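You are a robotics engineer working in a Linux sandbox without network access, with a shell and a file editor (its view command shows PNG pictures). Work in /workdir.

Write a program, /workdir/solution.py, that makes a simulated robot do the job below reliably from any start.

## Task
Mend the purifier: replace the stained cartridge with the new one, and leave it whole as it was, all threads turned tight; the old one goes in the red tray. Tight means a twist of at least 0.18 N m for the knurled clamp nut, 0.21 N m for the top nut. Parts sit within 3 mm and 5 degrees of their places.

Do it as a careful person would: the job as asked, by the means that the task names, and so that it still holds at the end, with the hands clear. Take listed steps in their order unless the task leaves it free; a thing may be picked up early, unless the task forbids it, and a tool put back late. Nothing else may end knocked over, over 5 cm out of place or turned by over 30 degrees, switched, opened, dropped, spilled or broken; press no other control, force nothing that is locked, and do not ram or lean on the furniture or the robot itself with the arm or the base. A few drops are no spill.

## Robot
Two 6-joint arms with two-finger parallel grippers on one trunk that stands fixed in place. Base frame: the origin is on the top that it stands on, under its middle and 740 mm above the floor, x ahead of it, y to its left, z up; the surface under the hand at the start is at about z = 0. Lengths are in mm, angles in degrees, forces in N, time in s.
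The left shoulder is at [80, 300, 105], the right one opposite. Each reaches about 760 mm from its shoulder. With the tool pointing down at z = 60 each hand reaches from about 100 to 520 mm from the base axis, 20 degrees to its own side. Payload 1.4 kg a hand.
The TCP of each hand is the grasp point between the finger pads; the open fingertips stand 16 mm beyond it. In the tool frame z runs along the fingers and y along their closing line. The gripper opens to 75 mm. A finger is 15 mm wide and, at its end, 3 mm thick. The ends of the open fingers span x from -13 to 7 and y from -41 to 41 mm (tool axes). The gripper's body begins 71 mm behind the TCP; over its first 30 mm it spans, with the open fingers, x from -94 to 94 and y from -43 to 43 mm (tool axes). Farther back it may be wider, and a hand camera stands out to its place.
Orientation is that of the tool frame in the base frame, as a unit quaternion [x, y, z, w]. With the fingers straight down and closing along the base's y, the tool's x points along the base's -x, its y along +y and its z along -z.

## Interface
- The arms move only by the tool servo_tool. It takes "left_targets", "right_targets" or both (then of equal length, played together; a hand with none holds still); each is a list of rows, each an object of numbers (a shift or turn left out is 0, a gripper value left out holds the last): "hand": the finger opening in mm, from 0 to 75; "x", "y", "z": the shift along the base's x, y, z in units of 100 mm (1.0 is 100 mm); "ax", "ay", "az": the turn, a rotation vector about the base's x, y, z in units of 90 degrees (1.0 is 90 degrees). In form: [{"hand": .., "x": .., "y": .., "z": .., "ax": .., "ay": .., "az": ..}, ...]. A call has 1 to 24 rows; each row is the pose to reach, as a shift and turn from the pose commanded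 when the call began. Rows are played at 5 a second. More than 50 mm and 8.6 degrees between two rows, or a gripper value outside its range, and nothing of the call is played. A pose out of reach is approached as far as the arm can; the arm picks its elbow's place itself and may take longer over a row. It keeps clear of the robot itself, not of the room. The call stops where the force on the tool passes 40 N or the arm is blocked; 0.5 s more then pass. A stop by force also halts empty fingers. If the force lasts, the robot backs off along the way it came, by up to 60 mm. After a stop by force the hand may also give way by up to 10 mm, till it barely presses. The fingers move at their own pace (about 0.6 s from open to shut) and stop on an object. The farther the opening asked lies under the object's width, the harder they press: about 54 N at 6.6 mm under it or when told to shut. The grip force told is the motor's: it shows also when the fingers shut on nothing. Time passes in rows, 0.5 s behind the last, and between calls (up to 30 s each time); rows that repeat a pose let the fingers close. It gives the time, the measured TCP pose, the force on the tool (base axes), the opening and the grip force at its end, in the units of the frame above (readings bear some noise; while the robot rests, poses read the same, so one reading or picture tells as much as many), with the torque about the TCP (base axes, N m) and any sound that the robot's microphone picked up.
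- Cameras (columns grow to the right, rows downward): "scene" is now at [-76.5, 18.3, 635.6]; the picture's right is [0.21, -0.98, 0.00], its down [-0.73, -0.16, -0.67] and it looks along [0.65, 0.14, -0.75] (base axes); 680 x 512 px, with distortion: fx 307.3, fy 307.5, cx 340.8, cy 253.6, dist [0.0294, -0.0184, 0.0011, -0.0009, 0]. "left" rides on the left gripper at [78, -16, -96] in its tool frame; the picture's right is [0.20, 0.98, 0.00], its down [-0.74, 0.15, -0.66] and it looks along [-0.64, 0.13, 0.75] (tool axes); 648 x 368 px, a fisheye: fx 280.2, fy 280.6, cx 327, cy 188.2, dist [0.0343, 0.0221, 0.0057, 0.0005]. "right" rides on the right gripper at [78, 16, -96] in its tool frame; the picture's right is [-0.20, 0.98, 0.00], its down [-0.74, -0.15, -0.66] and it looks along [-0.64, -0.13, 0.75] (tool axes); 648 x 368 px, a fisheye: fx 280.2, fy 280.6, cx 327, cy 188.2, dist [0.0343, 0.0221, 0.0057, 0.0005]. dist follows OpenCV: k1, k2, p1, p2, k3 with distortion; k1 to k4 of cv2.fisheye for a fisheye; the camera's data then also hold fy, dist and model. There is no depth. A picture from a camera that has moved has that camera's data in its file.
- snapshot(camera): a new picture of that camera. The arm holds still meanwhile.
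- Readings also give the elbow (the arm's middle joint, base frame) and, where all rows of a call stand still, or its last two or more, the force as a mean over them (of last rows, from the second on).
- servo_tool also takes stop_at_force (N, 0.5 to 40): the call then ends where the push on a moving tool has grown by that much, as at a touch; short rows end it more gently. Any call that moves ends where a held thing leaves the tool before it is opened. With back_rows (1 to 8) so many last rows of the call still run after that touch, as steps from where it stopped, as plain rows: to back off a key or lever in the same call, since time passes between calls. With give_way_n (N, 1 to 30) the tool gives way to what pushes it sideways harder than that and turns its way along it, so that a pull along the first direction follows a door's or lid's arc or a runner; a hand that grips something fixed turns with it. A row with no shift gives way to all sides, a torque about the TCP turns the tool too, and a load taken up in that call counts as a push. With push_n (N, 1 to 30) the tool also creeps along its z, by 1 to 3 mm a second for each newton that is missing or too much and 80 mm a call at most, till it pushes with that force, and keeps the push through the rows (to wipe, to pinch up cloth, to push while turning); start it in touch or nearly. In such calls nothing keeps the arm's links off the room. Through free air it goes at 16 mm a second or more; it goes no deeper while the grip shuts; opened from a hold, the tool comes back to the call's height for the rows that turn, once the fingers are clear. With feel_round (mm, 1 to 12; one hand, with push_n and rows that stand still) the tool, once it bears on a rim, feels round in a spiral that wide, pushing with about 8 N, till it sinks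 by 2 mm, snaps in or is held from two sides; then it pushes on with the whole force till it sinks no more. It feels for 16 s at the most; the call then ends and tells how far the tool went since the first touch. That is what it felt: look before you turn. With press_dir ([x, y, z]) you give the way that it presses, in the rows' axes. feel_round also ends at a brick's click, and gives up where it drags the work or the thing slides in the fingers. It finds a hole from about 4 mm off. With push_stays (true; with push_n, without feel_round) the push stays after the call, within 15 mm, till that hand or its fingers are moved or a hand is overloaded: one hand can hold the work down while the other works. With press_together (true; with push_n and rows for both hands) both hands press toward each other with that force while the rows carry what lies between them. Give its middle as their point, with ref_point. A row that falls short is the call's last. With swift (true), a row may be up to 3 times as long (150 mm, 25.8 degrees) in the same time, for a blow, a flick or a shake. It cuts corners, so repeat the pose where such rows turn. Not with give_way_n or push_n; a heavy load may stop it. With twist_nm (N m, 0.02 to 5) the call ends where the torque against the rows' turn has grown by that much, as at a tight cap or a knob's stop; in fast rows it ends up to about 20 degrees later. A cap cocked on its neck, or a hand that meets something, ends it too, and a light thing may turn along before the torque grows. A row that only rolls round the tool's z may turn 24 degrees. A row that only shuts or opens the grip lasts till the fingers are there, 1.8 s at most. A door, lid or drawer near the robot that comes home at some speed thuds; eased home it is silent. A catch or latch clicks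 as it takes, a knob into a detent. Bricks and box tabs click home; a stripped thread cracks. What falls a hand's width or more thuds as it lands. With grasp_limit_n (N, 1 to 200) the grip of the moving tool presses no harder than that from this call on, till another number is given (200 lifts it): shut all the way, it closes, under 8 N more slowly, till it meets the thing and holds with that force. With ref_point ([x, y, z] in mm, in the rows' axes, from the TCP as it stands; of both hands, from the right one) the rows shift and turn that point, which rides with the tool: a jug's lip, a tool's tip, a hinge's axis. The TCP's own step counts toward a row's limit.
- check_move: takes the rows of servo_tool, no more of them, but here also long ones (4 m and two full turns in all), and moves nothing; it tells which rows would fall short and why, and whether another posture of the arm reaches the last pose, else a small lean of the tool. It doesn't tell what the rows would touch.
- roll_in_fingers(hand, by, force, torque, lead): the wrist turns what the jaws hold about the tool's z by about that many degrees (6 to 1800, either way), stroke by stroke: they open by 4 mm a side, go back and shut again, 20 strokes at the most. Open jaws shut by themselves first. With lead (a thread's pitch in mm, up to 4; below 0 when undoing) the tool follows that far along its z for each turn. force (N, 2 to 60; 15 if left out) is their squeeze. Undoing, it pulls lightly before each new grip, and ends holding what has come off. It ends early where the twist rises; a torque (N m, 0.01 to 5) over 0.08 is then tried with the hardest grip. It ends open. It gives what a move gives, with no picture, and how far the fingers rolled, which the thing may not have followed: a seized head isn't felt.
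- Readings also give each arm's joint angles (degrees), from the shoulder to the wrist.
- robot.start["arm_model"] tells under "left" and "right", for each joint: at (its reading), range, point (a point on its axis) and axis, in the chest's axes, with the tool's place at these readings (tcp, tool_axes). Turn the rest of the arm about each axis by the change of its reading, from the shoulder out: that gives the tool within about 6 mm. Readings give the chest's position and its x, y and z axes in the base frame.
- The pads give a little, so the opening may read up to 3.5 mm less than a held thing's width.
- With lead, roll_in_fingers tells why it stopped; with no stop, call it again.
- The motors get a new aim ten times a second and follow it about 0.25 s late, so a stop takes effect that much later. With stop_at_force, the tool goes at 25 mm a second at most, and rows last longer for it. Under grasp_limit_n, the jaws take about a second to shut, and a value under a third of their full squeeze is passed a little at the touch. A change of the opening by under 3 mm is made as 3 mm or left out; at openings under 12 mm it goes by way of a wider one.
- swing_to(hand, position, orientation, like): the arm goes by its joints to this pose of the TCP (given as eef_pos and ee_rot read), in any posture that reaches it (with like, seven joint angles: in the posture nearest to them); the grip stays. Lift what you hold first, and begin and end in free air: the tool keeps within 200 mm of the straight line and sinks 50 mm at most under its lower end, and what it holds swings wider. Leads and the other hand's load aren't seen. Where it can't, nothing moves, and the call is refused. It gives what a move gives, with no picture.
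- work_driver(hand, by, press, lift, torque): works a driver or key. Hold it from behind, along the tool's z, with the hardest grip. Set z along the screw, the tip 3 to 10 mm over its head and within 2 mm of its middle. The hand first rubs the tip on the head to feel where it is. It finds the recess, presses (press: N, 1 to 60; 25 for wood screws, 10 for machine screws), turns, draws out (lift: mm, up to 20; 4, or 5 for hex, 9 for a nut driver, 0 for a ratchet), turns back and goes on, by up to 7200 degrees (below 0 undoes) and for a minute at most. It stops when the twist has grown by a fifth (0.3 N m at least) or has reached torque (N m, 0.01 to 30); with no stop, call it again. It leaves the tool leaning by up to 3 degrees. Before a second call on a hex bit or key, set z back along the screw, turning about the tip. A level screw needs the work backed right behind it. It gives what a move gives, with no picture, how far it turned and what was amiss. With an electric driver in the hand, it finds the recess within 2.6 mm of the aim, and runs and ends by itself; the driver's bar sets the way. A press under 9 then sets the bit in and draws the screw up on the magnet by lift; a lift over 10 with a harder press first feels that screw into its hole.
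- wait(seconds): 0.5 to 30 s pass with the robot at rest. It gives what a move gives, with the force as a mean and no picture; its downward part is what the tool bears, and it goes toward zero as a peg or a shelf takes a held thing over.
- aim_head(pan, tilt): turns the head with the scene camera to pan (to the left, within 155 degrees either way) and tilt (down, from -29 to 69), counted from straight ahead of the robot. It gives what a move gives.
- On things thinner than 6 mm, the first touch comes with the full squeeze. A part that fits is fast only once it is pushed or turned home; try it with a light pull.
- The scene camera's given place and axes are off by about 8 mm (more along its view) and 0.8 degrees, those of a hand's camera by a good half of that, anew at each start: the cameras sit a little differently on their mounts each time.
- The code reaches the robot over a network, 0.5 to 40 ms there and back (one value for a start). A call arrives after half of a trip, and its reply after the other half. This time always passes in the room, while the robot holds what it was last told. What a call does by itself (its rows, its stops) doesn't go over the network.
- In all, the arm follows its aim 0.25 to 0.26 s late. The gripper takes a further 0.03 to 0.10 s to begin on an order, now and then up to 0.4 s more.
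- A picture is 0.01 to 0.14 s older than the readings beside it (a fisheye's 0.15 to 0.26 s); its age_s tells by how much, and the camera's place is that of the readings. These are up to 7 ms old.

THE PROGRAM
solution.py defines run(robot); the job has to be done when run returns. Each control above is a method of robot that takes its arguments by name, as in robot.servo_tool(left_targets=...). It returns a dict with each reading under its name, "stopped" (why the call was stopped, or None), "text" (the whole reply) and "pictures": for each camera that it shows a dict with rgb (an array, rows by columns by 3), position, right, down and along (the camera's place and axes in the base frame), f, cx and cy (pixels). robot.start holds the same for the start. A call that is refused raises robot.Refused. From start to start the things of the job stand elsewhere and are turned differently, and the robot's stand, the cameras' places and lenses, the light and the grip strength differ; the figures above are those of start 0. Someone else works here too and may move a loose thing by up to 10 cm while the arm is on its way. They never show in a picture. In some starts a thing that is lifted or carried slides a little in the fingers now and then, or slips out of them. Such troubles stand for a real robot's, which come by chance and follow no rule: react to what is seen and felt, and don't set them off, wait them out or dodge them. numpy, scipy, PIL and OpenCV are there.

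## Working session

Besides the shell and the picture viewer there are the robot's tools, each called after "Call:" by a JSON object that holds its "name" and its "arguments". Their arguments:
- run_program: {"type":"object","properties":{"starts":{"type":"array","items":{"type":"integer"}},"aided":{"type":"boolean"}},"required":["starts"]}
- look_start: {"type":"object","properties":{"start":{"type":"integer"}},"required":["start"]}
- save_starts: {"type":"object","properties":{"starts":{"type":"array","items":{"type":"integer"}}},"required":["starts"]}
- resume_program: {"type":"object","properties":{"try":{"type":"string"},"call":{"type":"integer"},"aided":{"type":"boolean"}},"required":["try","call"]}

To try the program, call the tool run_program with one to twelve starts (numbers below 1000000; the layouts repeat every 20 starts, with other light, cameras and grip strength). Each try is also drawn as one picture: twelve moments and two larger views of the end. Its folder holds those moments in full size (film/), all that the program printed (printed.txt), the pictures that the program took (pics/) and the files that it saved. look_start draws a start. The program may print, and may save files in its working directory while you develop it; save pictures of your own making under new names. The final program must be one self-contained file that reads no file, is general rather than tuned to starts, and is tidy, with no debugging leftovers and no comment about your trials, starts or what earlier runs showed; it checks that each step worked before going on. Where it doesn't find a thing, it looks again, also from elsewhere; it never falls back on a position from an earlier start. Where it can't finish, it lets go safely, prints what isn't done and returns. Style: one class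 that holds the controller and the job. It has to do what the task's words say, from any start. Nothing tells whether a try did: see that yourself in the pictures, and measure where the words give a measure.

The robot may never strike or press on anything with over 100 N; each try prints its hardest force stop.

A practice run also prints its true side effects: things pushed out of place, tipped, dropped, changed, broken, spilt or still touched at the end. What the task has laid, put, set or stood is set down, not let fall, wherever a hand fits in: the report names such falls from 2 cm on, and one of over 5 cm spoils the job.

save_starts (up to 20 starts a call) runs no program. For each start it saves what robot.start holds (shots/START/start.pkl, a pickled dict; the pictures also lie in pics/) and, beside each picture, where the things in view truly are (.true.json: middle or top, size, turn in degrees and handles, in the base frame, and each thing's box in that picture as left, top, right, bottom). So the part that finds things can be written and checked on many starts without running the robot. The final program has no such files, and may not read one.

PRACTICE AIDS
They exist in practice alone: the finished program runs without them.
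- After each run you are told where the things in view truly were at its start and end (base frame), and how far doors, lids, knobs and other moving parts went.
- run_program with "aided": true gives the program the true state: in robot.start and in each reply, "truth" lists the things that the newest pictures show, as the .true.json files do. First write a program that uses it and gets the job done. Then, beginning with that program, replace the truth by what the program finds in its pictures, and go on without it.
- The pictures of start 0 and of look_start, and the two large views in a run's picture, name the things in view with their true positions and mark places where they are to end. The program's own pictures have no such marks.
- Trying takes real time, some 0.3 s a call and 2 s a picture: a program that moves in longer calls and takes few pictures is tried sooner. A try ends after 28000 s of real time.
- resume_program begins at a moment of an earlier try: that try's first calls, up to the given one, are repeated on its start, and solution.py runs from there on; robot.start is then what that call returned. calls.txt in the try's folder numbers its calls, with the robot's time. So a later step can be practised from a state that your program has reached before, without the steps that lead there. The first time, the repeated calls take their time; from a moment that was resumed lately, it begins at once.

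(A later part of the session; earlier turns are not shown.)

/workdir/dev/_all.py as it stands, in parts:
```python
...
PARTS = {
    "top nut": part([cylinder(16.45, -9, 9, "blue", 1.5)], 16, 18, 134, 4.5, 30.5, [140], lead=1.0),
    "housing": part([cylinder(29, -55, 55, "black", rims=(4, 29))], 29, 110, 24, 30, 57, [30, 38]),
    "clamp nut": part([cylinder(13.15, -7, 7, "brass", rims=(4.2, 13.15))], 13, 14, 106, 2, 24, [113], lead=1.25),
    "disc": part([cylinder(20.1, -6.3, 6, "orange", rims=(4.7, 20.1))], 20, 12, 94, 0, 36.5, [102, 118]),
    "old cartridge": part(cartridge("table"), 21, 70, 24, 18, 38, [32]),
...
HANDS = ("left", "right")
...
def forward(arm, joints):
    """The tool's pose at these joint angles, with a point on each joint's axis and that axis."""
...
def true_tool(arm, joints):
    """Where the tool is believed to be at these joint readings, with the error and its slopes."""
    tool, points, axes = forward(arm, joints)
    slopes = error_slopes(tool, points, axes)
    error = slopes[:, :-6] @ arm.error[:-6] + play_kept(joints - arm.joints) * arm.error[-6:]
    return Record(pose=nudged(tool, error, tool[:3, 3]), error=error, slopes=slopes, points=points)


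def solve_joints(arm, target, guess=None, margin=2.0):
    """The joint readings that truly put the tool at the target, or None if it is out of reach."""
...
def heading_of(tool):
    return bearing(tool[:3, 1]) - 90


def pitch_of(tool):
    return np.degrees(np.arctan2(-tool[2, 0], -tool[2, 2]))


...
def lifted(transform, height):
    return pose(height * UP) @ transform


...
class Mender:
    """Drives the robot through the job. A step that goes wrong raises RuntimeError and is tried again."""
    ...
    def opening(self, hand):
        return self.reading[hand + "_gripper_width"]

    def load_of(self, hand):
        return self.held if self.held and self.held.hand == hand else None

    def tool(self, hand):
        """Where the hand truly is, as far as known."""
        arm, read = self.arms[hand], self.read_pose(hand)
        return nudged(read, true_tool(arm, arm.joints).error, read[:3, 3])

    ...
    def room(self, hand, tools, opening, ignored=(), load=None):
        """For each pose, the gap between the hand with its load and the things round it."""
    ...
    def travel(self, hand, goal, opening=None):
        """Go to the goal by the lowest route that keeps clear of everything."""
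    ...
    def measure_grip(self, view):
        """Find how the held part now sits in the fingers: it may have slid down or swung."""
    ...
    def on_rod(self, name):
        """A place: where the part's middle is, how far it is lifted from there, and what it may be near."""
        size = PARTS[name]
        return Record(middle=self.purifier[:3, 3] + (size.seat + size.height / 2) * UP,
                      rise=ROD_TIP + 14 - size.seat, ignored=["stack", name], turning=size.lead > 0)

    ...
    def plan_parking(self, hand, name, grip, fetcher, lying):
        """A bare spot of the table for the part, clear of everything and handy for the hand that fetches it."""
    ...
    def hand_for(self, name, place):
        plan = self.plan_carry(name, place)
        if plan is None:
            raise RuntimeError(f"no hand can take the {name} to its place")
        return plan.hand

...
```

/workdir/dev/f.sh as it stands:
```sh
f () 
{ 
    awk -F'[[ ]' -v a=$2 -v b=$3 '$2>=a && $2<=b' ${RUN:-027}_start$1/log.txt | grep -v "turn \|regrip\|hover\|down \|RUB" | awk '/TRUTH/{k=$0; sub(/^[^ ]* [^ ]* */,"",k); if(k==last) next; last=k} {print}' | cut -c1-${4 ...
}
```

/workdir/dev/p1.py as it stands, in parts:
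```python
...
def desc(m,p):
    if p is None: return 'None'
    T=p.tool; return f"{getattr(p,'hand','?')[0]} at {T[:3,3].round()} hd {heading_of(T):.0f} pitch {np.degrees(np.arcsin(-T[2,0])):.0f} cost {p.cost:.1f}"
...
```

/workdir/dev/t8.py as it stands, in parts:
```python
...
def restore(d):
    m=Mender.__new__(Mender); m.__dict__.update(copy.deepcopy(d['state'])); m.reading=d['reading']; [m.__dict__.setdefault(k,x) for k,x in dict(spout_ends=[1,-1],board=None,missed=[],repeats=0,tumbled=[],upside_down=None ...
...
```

View /workdir/pics/a.png

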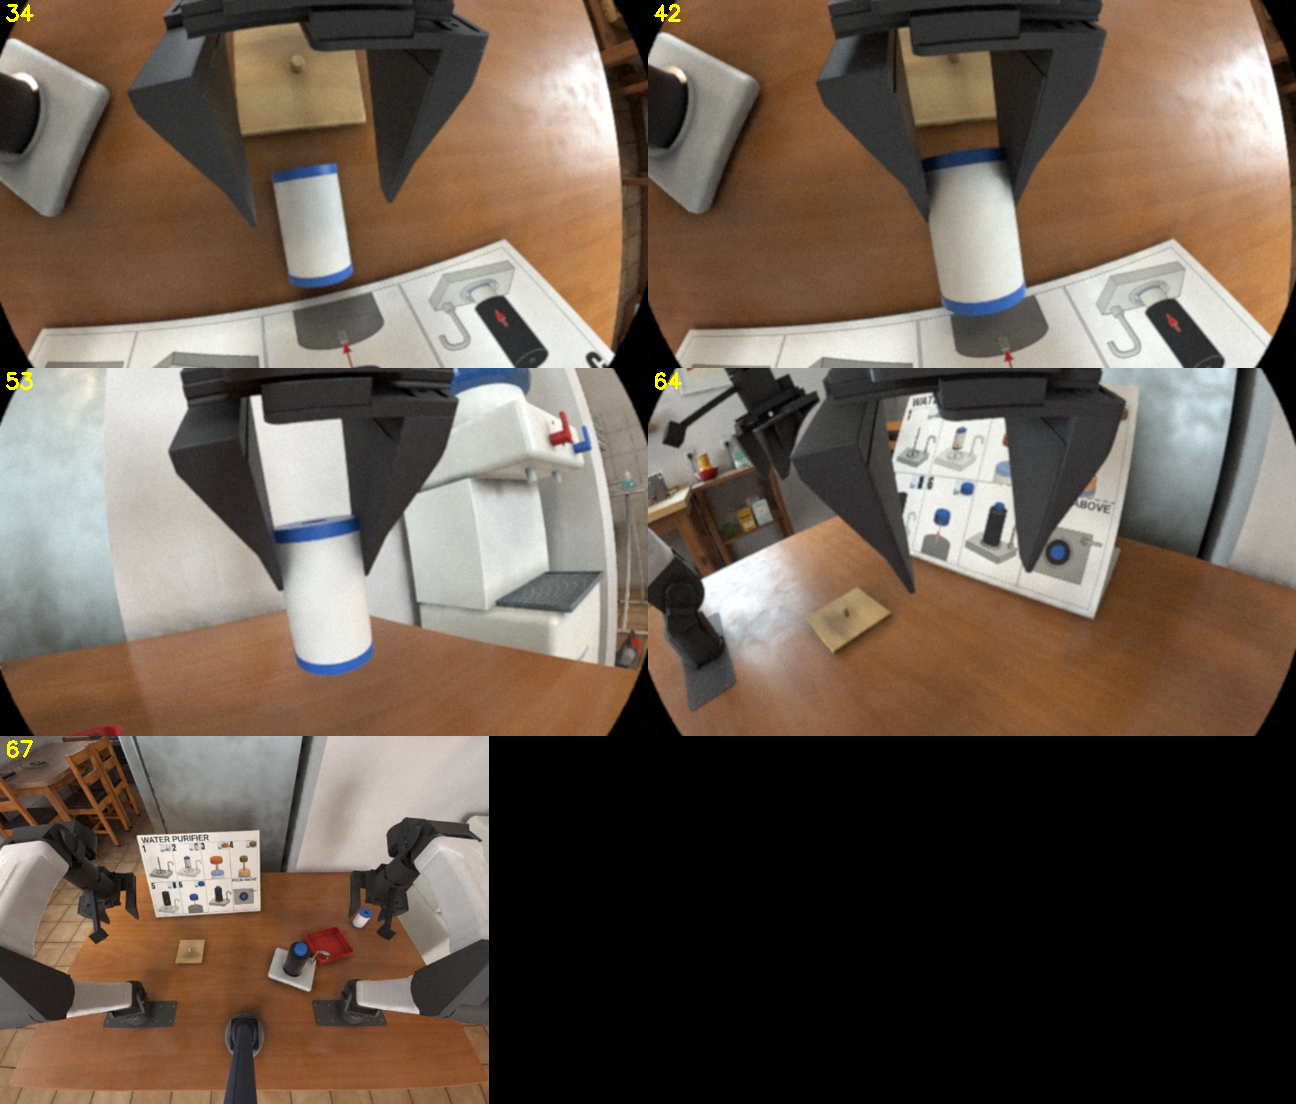

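```bash
cd /workdir/dev; cat > t9.py <<'E'
"state pkl -> Mender with readings made from the joints"
from t8 import *
from p1 import desc
def load(run,n):
    f=f'/workdir/runs/{run}/state{n}.pkl'
    if not os.path.exists(f): return restore(pickle.load(open(f'/workdir/runs/{run}/v{n}.pkl','rb')))[0]
    m=Mender.__new__(Mender); m.__dict__.update(pickle.load(open(f,'rb'))); m.reading={}
    for h in HANDS:
        L=forward(m.arms[h],m.arms[h].joints)[0]; m.reading[h+'_eef_pos']=L[:3,3].tolist(); m.reading[h+'_ee_rot']=Rotation.from_matrix(L[:3,:3]).as_quat().tolist()
        m.reading[h+'_gripper_width']=PARTS[m.held.name].width if m.load_of(h) else 75
    return m
class Stop(Exception): pass
def route(m,hand,goal,opening=None,every=2):
    def play(hand,targets,*a,**k):
        arm=m.arms[hand]; j=arm.joints
        for i,T in enumerate(targets):
            j=solve_joints(arm,T,j,margin=-3); t=true_tool(arm,j)
            if i%every==0: print(i,T[:3,3].round(),'hd',round(heading_of(T)),'p',round(pitch_of(T)),'room',m.room(hand,[T],m.opening(hand),load=m.load_of(hand)).round(),'elbow',t.points[2].round(),'wrist',t.points[3].round(),j.round())
        raise Stop
    m.play=play
    try: m.travel(hand,goal,opening)
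    except Stop: pass
E
python - <<'E'
from t9 import *
m=load('028_start73',42); print(m.purifier[:3,3],m.arms['right'].points.round(),m.arms['right'].tool[:3,3])
p=m.plan_parking('right','new cartridge',m.held.grip,m.hand_for('new cartridge',m.on_rod('new cartridge')),False); print(desc(m,p)); route(m,'right',lifted(p.tool,p.place.rise),every=3)
m=load('028_start73',48); p=m.plan_parking('right','new cartridge',m.held.grip,'right',False); print(desc(m,p)); route(m,'right',lifted(p.tool,p.place.rise),every=3)
E
```

```text
[270.07 -36.7    0.  ] [[  60. -300.   64.]
 [  80. -300.  105.]
 [ 197. -299.  342.]
 [ 449. -297.  360.]
 [ 486. -297.  285.]
 [ 445. -297.  250.]] [ 397.1 -296.9  121. ]
? at [ 312. -458.   55.] hd -17 pitch 50 cost 7.6
0 [356. 190.  89.] hd -177 p -39 room [28.] elbow [133. -72. 253.] wrist [211. 167. 257.] [  72.   56.   47.   64.  126. -115.]
3 [355. 186. 148.] hd -177 p -39 room [18.] elbow [136. -64. 238.] wrist [210. 164. 317.] [  72.   60.   26.   81.  126. -115.]
6 [407. 136. 164.] hd -189 p -36 room [58.] elbow [161. -89. 260.] wrist [265. 127. 338.] [  64.   54.   31.   79.  122. -108.]
9 [450.  80. 178.] hd -202 p -32 room [38.] elbow [ 179. -118.  280.] wrist [311.  82. 358.] [  57.   48.   37.   77.  118. -101.]
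12 [482.  19. 191.] hd -216 p -27 room [26.] elbow [ 190. -150.  299.] wrist [348.  31. 377.] [ 49.  43.  43.  74. 115. -94.]
15 [504. -43. 201.] hd -230 p -21 room [21.] elbow [ 194. -182.  316.] wrist [374. -23. 393.] [ 41.  37.  49.  72. 111. -87.]
18 [ 515. -105.  211.] hd -245 p -14 room [53.] elbow [ 190. -213.  331.] wrist [390. -80. 407.] [ 34.  31.  55.  69. 107. -80.]
21 [ 516. -166.  218.] hd -261 p -6 room [93.] elbow [ 179. -242.  344.] wrist [ 396. -136.  419.] [ 26.  25.  61.  67. 103. -74.]
24 [ 509. -222.  224.] hd 83 p 3 room [140.] elbow [ 163. -266.  354.] wrist [ 391. -190.  428.] [ 18.  20.  67.  65. 100. -67.]
27 [ 494. -274.  229.] hd 67 p 11 room [191.] elbow [ 141. -284.  361.] wrist [ 378. -240.  435.] [ 11.  14.  73.  62.  96. -60.]
30 [ 473. -320.  232.] hd 51 p 20 room [198.] elbow [ 117. -297.  366.] wrist [ 358. -284.  440.] [  3.   8.  79.  60.  92. -53.]
33 [ 448. -359.  234.] hd 37 p 27 room [186.] elbow [  90. -302.  369.] wrist [ 331. -322.  441.] [ -5.   2.  85.  57.  88. -46.]
36 [ 420. -391.  234.] hd 23 p 34 room [179.] elbow [  63. -300.  368.] wrist [ 300. -353.  440.] [-12.  -4.  91.  55.  85. -40.]
39 [ 390. -417.  233.] hd 11 p 39 room [169.] elbow [  38. -292.  365.] wrist [ 266. -375.  436.] [-20.  -9.  97.  52.  81. -33.]
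42 [ 360. -437.  231.] hd 0 p 44 room [141.] elbow [  17. -277.  360.] wrist [ 231. -390.  430.] [-28. -15. 103.  50.  77. -26.]
45 [ 331. -451.  228.] hd -10 p 48 room [115.] elbow [  -0. -257.  352.] wrist [ 197. -397.  421.] [-35. -21. 109.  47.  73. -19.]
48 [ 315. -460.  202.] hd -17 p 50 room [93.] elbow [ -10. -240.  344.] wrist [ 179. -401.  390.] [-41. -25. 118.  40.  71. -15.]
51 [ 315. -461.  129.] hd -17 p 50 room [48.] elbow [ -12. -238.  342.] wrist [ 178. -401.  318.] [-41. -26. 135.  24.  71. -15.]
? at [ 312. -458.   56.] hd -17 pitch 49 cost 7.6
0 [233. -83.  97.] hd 42 p 37 room [-11.] elbow [  64. -276.  369.] wrist [100. -48. 269.] [ 81.   1. 126.  46. 148.  18.]
3 [234. -79. 168.] hd 42 p 37 room [5.] elbow [  61. -291.  369.] wrist [101. -44. 339.] [ 81.  -2. 113.  62. 148.  18.]
6 [ 249. -104.  209.] hd 39 p 34 room [43.] elbow [  58. -305.  368.] wrist [126. -63. 389.] [ 75.  -6. 105.  72. 144.  16.]
9 [ 289. -156.  194.] hd 30 p 29 room [44.] elbow [  49. -316.  366.] wrist [ 191. -110.  395.] [ 55.  -9. 106.  68. 132.  11.]
12 [ 317. -210.  185.] hd 19 p 28 room [84.] elbow [  32. -320.  363.] wrist [ 233. -172.  401.] [ 36. -12. 107.  63. 120.   6.]
15 [ 336. -268.  185.] hd 9 p 30 room [89.] elbow [  14. -314.  360.] wrist [ 251. -241.  406.] [ 17. -15. 108.  59. 108.   1.]
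18 [ 343. -330.  192.] hd -1 p 34 room [91.] elbow [  -2. -298.  356.] wrist [ 244. -306.  410.] [ -2. -18. 109.  55.  96.  -4.]
21 [ 336. -394.  206.] hd -9 p 41 room [94.] elbow [ -11. -272.  351.] wrist [ 217. -360.  413.] [-21. -21. 111.  51.  84. -10.]
24 [ 312. -458.  226.] hd -17 p 49 room [100.] elbow [  -8. -242.  345.] wrist [ 177. -399.  416.] [-40. -24. 112.  47.  71. -15.]
27 [ 317. -462.  155.] hd -17 p 49 room [64.] elbow [ -11. -240.  343.] wrist [ 181. -402.  344.] [-40. -25. 129.  30.  71. -15.]
30 [ 312. -458.  106.] hd -17 p 49 room [38.] elbow [ -13. -238.  342.] wrist [ 176. -398.  296.] [-40. -26. 140.  20.  71. -15.]
```

```bash
cd /workdir/dev; python - <<'E'
from t9 import *
m,v=restore(pickle.load(open('/workdir/runs/028_start73/v42.pkl','rb'))); m.measure_grip(v); print(m.arms['right'].limits.T, m.tool('left')[:3,3])
for f in HANDS:
    p=m.plan_parking('right','new cartridge',m.held.grip,f,False); print(f,desc(m,p))
print(m.hand_for('new cartridge',m.on_rod('new cartridge')))
p=m.plan_parking('right','new cartridge',m.held.grip,'left',False); route(m,'right',lifted(p.tool,p.place.rise),every=3)
E
sed -n 43,49p ../runs/028_start73/calls.txt; python - <<'E'
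import json
print(open('/workdir/runs/028_start73/printed.txt').read()[:600])
E
```

```text
[[-148.  -88.    2.  -88.    2. -118.]
 [ 173.  118.  175.   88.  178.  118.]] [268.47 336.54 196.58]
left ? at [138.  32.  56.] hd 77 pitch 49 cost 7.7
right ? at [ 312. -458.   56.] hd -17 pitch 49 cost 7.6
right
0 [356. 190.  89.] hd -177 p -39 room [28.] elbow [133. -72. 253.] wrist [211. 167. 257.] [  72.   56.   47.   64.  126. -115.]
3 [355. 186. 148.] hd -177 p -39 room [18.] elbow [136. -64. 238.] wrist [210. 164. 317.] [  72.   60.   26.   81.  126. -115.]
6 [333. 168. 188.] hd -190 p -33 room [21.] elbow [124. -92. 280.] wrist [194. 135. 365.] [ 73.  48.  36.  77. 120. -96.]
9 [305. 145. 220.] hd -207 p -20 room [40.] elbow [ 110. -129.  316.] wrist [177.  97. 406.] [ 74.  37.  46.  73. 114. -78.]
12 [272. 120. 244.] hd -230 p 0 room [72.] elbow [  96. -172.  344.] wrist [159.  53. 439.] [ 74.  25.  56.  69. 109. -60.]
15 [235.  93. 262.] hd -253 p 21 room [88.] elbow [  81. -220.  361.] wrist [141.   4. 462.] [ 75.  14.  67.  64. 103. -41.]
18 [195.  67. 274.] hd 90 p 38 room [70.] elbow [  67. -271.  369.] wrist [123. -49. 474.] [ 76.   2.  77.  60.  97. -23.]
21 [152.  41. 284.] hd 79 p 47 room [36.] elbow [  55. -322.  365.] wrist [ 107. -102.  475.] [77. -9. 87. 56. 91. -5.]
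24 [141.  43. 244.] hd 77 p 49 room [27.] elbow [  50. -344.  361.] wrist [ 105. -108.  431.] [ 77. -14. 102.  44.  89.   1.]
27 [141.  46. 175.] hd 77 p 49 room [27.] elbow [  48. -352.  359.] wrist [ 105. -106.  362.] [ 77. -16. 119.  29.  89.   1.]
30 [138.  32. 106.] hd 77 p 49 room [27.] elbow [  46. -359.  356.] wrist [ 102. -121.  293.] [ 77. -18. 136.  13.  89.   1.]
43 59.0 s servo_tool
44 64.2 s servo_tool
45 65.9 s servo_tool
46 67.4 s servo_tool
47 68.2 s servo_tool
48 68.9 s servo_tool
49 74.6 s servo_tool
Setback: the right hand fell short.
Setback: the purifier was not where it was expected.
[116 t200] INDUCED top nut [ 200.  -139.6  211.2]
Setback: the top nut slipped out of the fingers.
[305 t507] INDUCED disc [ 412.3 -173.7   83.8]
Setback: the disc slipped out of the fingers.
Setback: the purifier was not where it was expected.
Setback: the housing sits badly in the fingers.
[480 t817] INDUCED housing [ 379.2 -459.4  118.1]
Setback: the housing slipped out of the fingers.
[505 t860] INDUCED housing [ 474.7 -435.    66.2]
Setback: the housing slipped out of the fingers.
Setback: the purifie
```

View /workdir/runs/028_start73/film/01_48s.png

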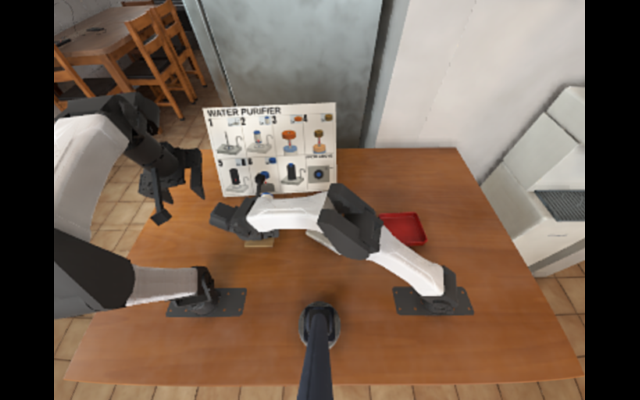

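```bash
cd /workdir/runs; grep -h "out of reach" 02*/log.txt | sed -E "s/.*\(row [0-9]+: //; s/\(1 is at the shoulder\)//; s/; short by ([0-9]+)\.[0-9] mm.*/ \1/" | awk '{d=$NF; $NF=""; b=(d<6?"<6":d<13?"<13":">=13"); c[$0" "b]++} END{for(k in c) print c[k],k}' | sort -k2; grep -H "out of reach" 02*/log.txt | grep -v "joint 4 at its end" | cut -c1-40,115-260 | head -30
```

```text
3 joint 4 at its end  <13
1 joint 4 at its end  <6
1 the arm would meet the other arm  <13
1 the arm would meet the robot's body  <6
51 the arm would meet the robot's body  >=13
028_start72/log.txt:[463 t786]   ! servoow 1 (row 1: the arm would meet the robot's body; short by 18.0 mm and 0.0 degrees)"}
028_start72/log.txt:[464 t787]   ! servoow 1 (row 1: the arm would meet the robot's body; short by 18.0 mm and 0.0 degrees)"}
028_start72/log.txt:[465 t788]   ! servoow 1 (row 1: the arm would meet the robot's body; short by 18.0 mm and 0.0 degrees)"}
028_start72/log.txt:[467 t789]   ! servoow 1 (row 1: the arm would meet the robot's body; short by 18.0 mm and 0.0 degrees)"}
028_start72/log.txt:[468 t790]   ! servoow 1 (row 1: the arm would meet the robot's body; short by 18.0 mm and 0.0 degrees)"}
028_start72/log.txt:[469 t790]   ! servoow 1 (row 1: the arm would meet the robot's body; short by 17.0 mm and 0.0 degrees)"}
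028_start72/log.txt:[478 t809]   ! servoow 1 (row 1: the arm would meet the robot's body; short by 19.0 mm and 0.0 degrees)"}
028_start72/log.txt:[479 t810]   ! servoow 1 (row 1: the arm would meet the robot's body; short by 19.0 mm and 0.0 degrees)"}
028_start72/log.txt:[480 t810]   ! servoow 1 (row 1: the arm would meet the robot's body; short by 18.0 mm and 0.0 degrees)"}
028_start72/log.txt:[482 t812]   ! servoow 1 (row 1: the arm would meet the robot's body; short by 18.0 mm and 0.0 degrees)"}
028_start72/log.txt:[483 t812]   ! servoow 1 (row 1: the arm would meet the robot's body; short by 19.0 mm and 0.0 degrees)"}
028_start72/log.txt:[484 t813]   ! servoow 1 (row 1: the arm would meet the robot's body; short by 18.0 mm and 0.0 degrees)"}
028_start72/log.txt:[526 t878]   ! servoow 1 (row 1: the arm would meet the robot's body; short by 18.0 mm and 0.0 degrees)"}
028_start72/log.txt:[527 t879]   ! servoow 1 (row 1: the arm would meet the robot's body; short by 18.0 mm and 0.0 degrees)"}
028_start72/log.txt:[528 t880]   ! servoow 1 (row 1: the arm would meet the robot's body; short by 18.0 mm and 0.0 degrees)"}
028_start72/log.txt:[530 t881]   ! servoow 1 (row 1: the arm would meet the robot's body; short by 18.0 mm and 0.0 degrees)"}
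028_start72/log.txt:[531 t882]   ! servoow 1 (row 1: the arm would meet the robot's body; short by 18.0 mm and 0.0 degrees)"}
028_start72/log.txt:[532 t882]   ! servoow 1 (row 1: the arm would meet the robot's body; short by 18.0 mm and 0.0 degrees)"}
028_start72/log.txt:[573 t947]   ! servoow 1 (row 1: the arm would meet the robot's body; short by 17.0 mm and 0.0 degrees)"}
028_start72/log.txt:[574 t948]   ! servoow 1 (row 1: the arm would meet the robot's body; short by 19.0 mm and 0.0 degrees)"}
028_start72/log.txt:[575 t948]   ! servoow 1 (row 1: the arm would meet the robot's body; short by 18.0 mm and 0.0 degrees)"}
028_start72/log.txt:[577 t950]   ! servoow 1 (row 1: the arm would meet the robot's body; short by 19.0 mm and 0.0 degrees)"}
028_start72/log.txt:[578 t950]   ! servoow 1 (row 1: the arm would meet the robot's body; short by 19.0 mm and 0.0 degrees)"}
028_start72/log.txt:[579 t951]   ! servoow 1 (row 1: the arm would meet the robot's body; short by 19.0 mm and 0.0 degrees)"}
028_start72/log.txt:[619 t1015]   ! servrow 1 (row 1: the arm would meet the robot's body; short by 5.0 mm and 0.0 degrees)"}
028_start72/log.txt:[621 t1016]   ! servrow 1 (row 1: the arm would meet the robot's body; short by 19.0 mm and 0.0 degrees)"}
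028_start72/log.txt:[622 t1017]   ! servrow 1 (row 1: the arm would meet the robot's body; short by 18.0 mm and 0.0 degrees)"}
028_start72/log.txt:[623 t1018]   ! servrow 1 (row 1: the arm would meet the robot's body; short by 19.0 mm and 0.0 degrees)"}
028_start72/log.txt:[625 t1019]   ! servrow 1 (row 1: the arm would meet the robot's body; short by 18.0 mm and 0.0 degrees)"}
028_start72/log.txt:[626 t1020]   ! servrow 1 (row 1: the arm would meet the robot's body; short by 18.0 mm and 0.0 degrees)"}
```

```bash
cd /workdir/runs; export RUN=028; source ../dev/f.sh; f 76 66 245 190 | grep -v "spot top nut False\|GATE" | head -120
```

```text
[66 t128] INDUCED top nut [ 249.5 -103.   208.8]
[66 t128] SETBACK RuntimeError('the top nut slipped out of the fingers') ['step:1800', 'park:1499', 'travel:1923', 'travel:960', 'play:1961', 'check_hold:849']
[66 t128] checkpoint stack ['housing'] held None fitted 0 wall 692
[68 t129]      TRUTH top nut [173.0, -66.0, 149.0] tilt 0 yaw 16.0
[68 t129]   spot top nut True [188.9 -84.4 148.6] [0. 0. 1.] ['0.90/1.00', '0.88/0.77', '0.88/0.77']
[68 t129] checkpoint stack ['housing'] held None fitted 0 wall 697
[69 t132]   travel right [187.  -87.6 195.7] hd 59 pitch 20 miss [-1.4  1.2  0.1] w 53.8
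[70 t132]   spot top nut True [189.9 -83.6 149.2] [0. 0. 1.] ['1.00/1.00']
[73 t134]   spot top nut True [190.1 -83.3 149.3] [0. 0. 1.] ['1.00/0.94']
[76 t137]   before shut top nut [  0.3  -0.7 154. ] hd 59.4 F [-0.6, -0.3, 0.8] T [0.01, 0.01, -0.01] w 53.8
[77 t138]   shut True [  0.    0.1 140.2] hd 59.6 F [-0.4, -0.3, 0.8] T [-0.01, -0.12, -0.02] w 30.7
[79 t140]      TRUTH top nut [173.0, -66.0, 186.0] tilt 1 yaw 17.0
[79 t140]   grip top nut S0.97 [ 0.5 -0.  -1. ] [ 0.2 -0.4 -0.1] s0.97 n36 w 30.7
[80 t145]   travel right [ 395.7 -319.8   57.1] hd -3 pitch 20 miss [ 1.1 -0.3  2. ] w 30.7
[81 t145]      TRUTH top nut [388.0, -303.0, 53.0] tilt 2 yaw -46.0
[81 t145]   grip top nut S1.00 [ 0.6 -0.3 -0.4] [ 0.2 -0.4 -0.1] s1.00 n37 w 30.7
[85 t150]   press 2.1 [ 211.  -237.5    2.2] hd -3.5 F [-0.7, -0.4, -0.1] T [0.02, 0.07, -0.02] w 30.7
[87 t152] checkpoint stack ['housing'] held None fitted 0 wall 787
[89 t155]   travel right [ 268.4 -336.5  196.3] hd -10 pitch 16 miss [-0.5 -1.5  0.9] w 74.9
[90 t160]   travel left [188.9 -78.4 171.6] hd -71 pitch 26 miss [ 0.5 -1.5 -1.4] w 75.0
[91 t160]      TRUTH top nut [386.0, -304.0, 9.0] tilt 0 yaw -41.0
[91 t160]   sight left 185 [ 0.3 -1.4 -1.2] [ 0.3 -0.2 -0.2] s0.89 n185 drift [-0.1  1.3] 1.2
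[95 t163]   sight left 296 [ 0.4  0.3 -0.9] [ 0.1  0.1 -0.1] s0.82 n296 drift [-0.4 -0.2] 0.1
[98 t166]   before shut housing [  0.3   0.6 103.2] hd -71.2 F [1.5, -0.3, -0.5] T [0.0, -0.03, 0.0] w 75.0
[99 t168]   shut True [-0.7  0.1 23.2] hd -71.3 F [0.5, -0.6, -1.6] T [0.02, -0.03, 0.01] w 55.7
[101 t171]   grip housing S0.70 [0.2 0.1 0.7] [ 0.3  0.5 -0.1] s0.17 n25 w 55.7
[101 t171] checkpoint stack ['clamp nut'] held housing fitted 0 wall 859
[103 t180]   travel left [315.6 398.  146.9] hd 21 pitch 26 miss [-1.5 -1.1 -0.8] w 55.7
[104 t180]   grip housing S0.92 [ 0.  -0.1  0.1] [ 0.  -0.1 -0. ] s0.92 n182 w 55.7
[108 t186]   press -0.5 [131.2 481.7  -0.5] hd 21.0 F [-0.1, 0.4, 5.1] T [-0.02, 0.22, 0.03] w 55.7
[110 t188] checkpoint stack ['clamp nut'] held None fitted 0 wall 936
[111 t190]   travel left [268.4 336.9 196.3] hd 10 pitch 16 miss [0.6 0.5 0.3] w 74.6
[113 t194]   travel right [188.  -84.7 172.1] hd 59 pitch 20 miss [ 0.6 -0.2  0.7] w 47.8
[114 t194]   sight right 266 [ 0.3  1.1 -0.9] [ 0.1 -0.2 -0. ] s0.74 n266 drift [-0.3 -1.1] 0.1
[117 t196]   sight right 342 [ 0.3  0.3 -0.2] [-0.2 -0.1  0.2] s0.73 n342 drift [-0.2 -0.2] -0.2
[119 t199]   before shut clamp nut [ -0.    0.1 117.5] hd 59.1 F [0.6, -0.4, 0.5] T [0.01, -0.03, 0.03] w 47.8
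[120 t200]   shut True [ -0.1  -0.2 107.8] hd 59.1 F [0.1, -0.3, 1.9] T [-0.09, -0.19, -0.02] w 24.6
[148 t279] checkpoint stack ['clamp nut'] held None fitted 0 wall 1494
[151 t282]   sight right 0 [0. 0. 0.] [-0. -0. -0.] s0.49 n168 drift [0. 0.] 0.0
[151 t282]   on rod clamp nut False 0.0 s0.11 n9
[152 t282]   spot clamp nut False   ['0.56/0.49', '0.54/0.49', '0.54/0.46']
[153 t286]   travel right [ 268.4 -336.5  196.3] hd -10 pitch 15 miss [-1.   2.  -0.3] w 75.0
[154 t286]   spot clamp nut True [176.6 -94.9 116. ] [0. 0. 1.] ['0.46/0.55', '0.30/0.46', '0.26/0.87']
[155 t286]   spot clamp nut False   []
[156 t286]   spot clamp nut False   []
[158 t289]   spot clamp nut False   ['0.42/0.77', '0.41/0.47', '0.40/0.63']
[160 t291]   spot clamp nut False   []
[162 t293]   spot clamp nut False   ['0.40/0.53', '0.34/0.81', '0.32/0.48']
[163 t296]   travel left [251.8 210.8 196.3] hd -25 pitch 16 miss [ 0.1 -2.   0.3] w 74.6
[164 t296]   sight left 92 [5.3 2.6 0.6] [-0.2 -0.8  0.1] s0.54 n92 drift [-0.7 -0.6] 0.6
[164 t296]   spot clamp nut False   []
[165 t298]   travel left [268.4 336.9 196.3] hd 10 pitch 16 miss [-0.2  1.6  0.2] w 74.6
[166 t300]   travel right [ 251.8 -210.4  196.3] hd 25 pitch 16 miss [-1.7  0.2 -1. ] w 75.0
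[167 t300]   sight right 101 [4.  7.5 1.9] [ 0.5 -0.3 -0.4] s0.51 n101 drift [-1.1 -2.9] 0.3
[167 t300]   spot clamp nut False   ['0.23/0.27', '0.22/0.27', '0.18/0.22']
[168 t303]   travel right [ 268.4 -336.5  196.3] hd -10 pitch 16 miss [ 1.7 -0.8  2.1] w 75.0
[169 t306]   travel left [197.6 138.8 196.3] hd -80 pitch 16 miss [ 0.3 -1.8 -1.4] w 74.6
[170 t306]   sight left 145 [ 1.   1.8 -0.3] [ 0.3 -0.3 -0.1] s0.56 n145 drift [-0.3 -1.2] 0.5
[170 t306]   spot clamp nut False   []
[171 t310]   travel left [268.4 336.9 196.3] hd 10 pitch 16 miss [-2.   0.3  0.8] w 74.6
[172 t314]   travel right [ 197.6 -138.4  196.3] hd 80 pitch 16 miss [-0.4 -0.9  0.4] w 75.0
[173 t314]   sight right 172 [0.7 3.1 0.9] [ 0.8 -0.4 -0.2] s0.50 n172 drift [-0.6 -2.1] 0.6
[173 t314]   spot clamp nut False   ['0.35/0.78', '0.34/0.62', '0.31/0.64']
[174 t318]   travel right [ 268.4 -336.5  196.3] hd -10 pitch 16 miss [ 1.2  1.4 -0.5] w 75.0
[175 t320]   travel left [242.9 191.8 196.3] hd 15 pitch 16 miss [ 1.7  0.9 -0.9] w 74.6
[176 t320]   sight left 0 [0. 0. 0.] [-0.  0.  0.] s0.00 n0 drift [0. 0.] 0.0
[176 t320]   spot clamp nut False   []
[177 t322]   travel left [268.4 336.9 196.3] hd 10 pitch 16 miss [-0.1  0.8  1.6] w 74.6
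[178 t323]   travel right [ 242.9 -191.4  196.3] hd -15 pitch 16 miss [ 0.3  0.7 -0.1] w 75.0
[179 t323]   sight right 0 [0. 0. 0.] [ 0.  0. -0.] s0.43 n3 drift [0. 0.] 0.0
[179 t323]   spot clamp nut False   []
[180 t326]   travel right [ 268.4 -336.5  196.3] hd -10 pitch 16 miss [-1.7  0.  -1.4] w 75.0
[181 t328]   travel left [234.  420.9 196.3] hd 50 pitch 16 miss [ 0.3 -1.2 -0.5] w 74.6
[182 t328]   sight left 0 [0. 0. 0.] [-0. -0. -0.] s0.00 n0 drift [0. 0.] 0.0
[182 t328]   spot clamp nut False   []
[183 t330]   travel left [268.4 336.9 196.3] hd 10 pitch 16 miss [-0.3 -0.2 -1.1] w 74.6
[184 t332]   travel right [ 234.  -420.5  196.3] hd -50 pitch 16 miss [ 0.1 -2.2  0.3] w 75.0
[185 t332]   sight right 0 [0. 0. 0.] [ 0. -0. -0.] s0.00 n0 drift [0. 0.] 0.0
[185 t332]   spot clamp nut False   []
[186 t335]   travel right [ 268.4 -336.5  196.3] hd -10 pitch 16 miss [-0.6  0.3  0.7] w 75.0
[186 t335] checkpoint stack ['disc'] held None fitted 0 wall 1714
[187 t339]   travel right [173.9 -97.6 161.1] hd 45 pitch 20 miss [0.7 2.4 1.5] w 48.0
[188 t339]   spot clamp nut False   ['0.60/0.51', '0.59/0.49', '0.55/0.79']
[190 t344]   travel right [ 268.4 -336.5  196.3] hd -10 pitch 15 miss [-0.3 -1.7  0.2] w 75.0
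[191 t344]   spot clamp nut True [177.  -95.4 116. ] [0. 0. 1.] ['0.45/0.56', '0.39/0.47', '0.34/0.37']
[192 t344]   spot clamp nut False   []
[193 t344]   spot clamp nut False   []
[195 t347]   spot clamp nut False   ['0.33/0.51', '0.30/0.75', '0.19/0.44']
[197 t350]   spot clamp nut False   ['0.35/0.44', '0.30/0.54', '0.30/0.65']
[199 t352]   spot clamp nut True [177.3 -95.9 116. ] [0. 0. 1.] ['0.46/0.58', '0.38/0.47', '0.35/0.83']
[200 t355]   travel left [251.8 210.8 196.3] hd -25 pitch 16 miss [-2.3  1.7 -0.5] w 74.6
[201 t355]   sight left 118 [-1.   0.7  1.3] [-0.6 -0.2 -0.2] s0.62 n118 drift [ 0.2 -0. ] 0.1
[201 t355]   spot clamp nut False   ['0.32/0.80', '0.32/0.84', '0.12/0.23']
[202 t358]   travel left [268.4 336.9 196.3] hd 10 pitch 16 miss [ 0.4  0.6 -0.8] w 74.6
[203 t360]   travel right [ 251.8 -210.4  196.3] hd 25 pitch 16 miss [-0.  -0.4 -1.5] w 75.0
[204 t360]   sight right 95 [0.  0.2 0.8] [ 0.1 -0.2 -0.1] s0.55 n95 drift [-0.  -0.1] 0.2
[204 t360]   spot clamp nut False   ['0.43/0.54', '0.30/0.26', '0.30/0.67']
[206 t364]   travel right [ 268.4 -336.5  196.3] hd -10 pitch 16 miss [-0.2  0.2  0.2] w 75.0
[207 t367]   travel left [197.6 138.8 196.3] hd -80 pitch 16 miss [ 1.5 -1.2  1.8] w 74.6
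[208 t367]   sight left 133 [1.1 0.7 0. ] [ 0.2 -0.2  0. ] s0.56 n133 drift [-0.3 -0.3] 0.3
[208 t367]   spot clamp nut False   ['0.19/0.85', '0.14/0.62']
[209 t372]   travel left [268.4 336.9 196.3] hd 10 pitch 16 miss [-0.3 -0.7 -0.4] w 74.6
[211 t376]   travel right [ 197.6 -138.4  196.3] hd 80 pitch 16 miss [-0.4  0.4 -0.2] w 75.0
[212 t376]   sight right 169 [-0.4  0.7  0.3] [ 0.1 -0.  -0.2] s0.55 n169 drift [ 0.1 -0.3] 0.4
[212 t376]   spot clamp nut False   ['0.27/0.57', '0.25/0.47', '0.15/0.46']
[213 t381]   travel right [ 268.4 -336.5  196.3] hd -10 pitch 16 miss [0.9 2.7 0.3] w 75.0
[214 t382]   travel left [242.9 191.8 196.3] hd 15 pitch 16 miss [ 0.9 -0.1 -0.8] w 74.6
[215 t382]   sight left 0 [0. 0. 0.] [ 0. -0.  0.] s0.00 n0 drift [0. 0.] 0.0
[215 t382]   spot clamp nut False   []
[216 t384]   travel left [268.4 336.9 196.3] hd 10 pitch 16 miss [-0.3  0.6  1.9] w 74.6
[217 t386]   travel right [ 242.9 -191.4  196.3] hd -15 pitch 16 miss [-0.9 -1.8 -1.2] w 75.0
[218 t386]   sight right 0 [0. 0. 0.] [ 0.  0. -0.] s0.56 n5 drift [0. 0.] 0.0
[218 t386]   spot clamp nut False   []
[219 t388]   travel right [ 268.4 -336.5  196.3] hd -11 pitch 16 miss [-0.4 -0.4 -0.7] w 75.0
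[220 t390]   travel left [234.  420.9 196.3] hd 49 pitch 16 miss [-0.2 -0.6  0. ] w 74.6
[221 t390]   sight left 0 [0. 0. 0.] [-0.  0.  0.] s0.00 n0 drift [0. 0.] 0.0
[221 t390]   spot clamp nut False   []
[222 t393]   travel left [268.4 336.9 196.3] hd 11 pitch 16 miss [-0.1  0.6  0.2] w 74.6
[223 t395]   travel right [ 234.  -420.5  196.3] hd -49 pitch 16 miss [0.9 0.6 1.4] w 75.0
[224 t395]   sight right 0 [0. 0. 0.] [-0. -0. -0.] s0.00 n0 drift [0. 0.] 0.0
```

```bash
cd /workdir; ls; wc -l src/*.py; du -sh runs; df -h /workdir | tail -1
```

```text
dev
pics
runs
shots
solution.py
src
src_ctx3
src_ctx4
src_ctx6
src_ctx7a
src_ctx7b
src_ctx8a
start0
  101 src/a_head.py
   86 src/b_things.py
  253 src/c_vision.py
  152 src/d_find.py
  184 src/e_arm.py
  468 src/f_class.py
  329 src/g_handle.py
  187 src/h_rod.py
   91 src/i_job.py
    4 src/j_run.py
 1855 total
## ctx7
turn-over (stand_in, upside_down, tumbled) written and verified in sim (run 025). r5.py = induced drops (run 026: 2/8 recovered; analysing).
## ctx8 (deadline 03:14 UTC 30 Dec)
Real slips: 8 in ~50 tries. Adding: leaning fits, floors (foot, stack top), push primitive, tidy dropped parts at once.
2.1G	runs
/dev/vda        252G  3.6G   78G   5% /
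```

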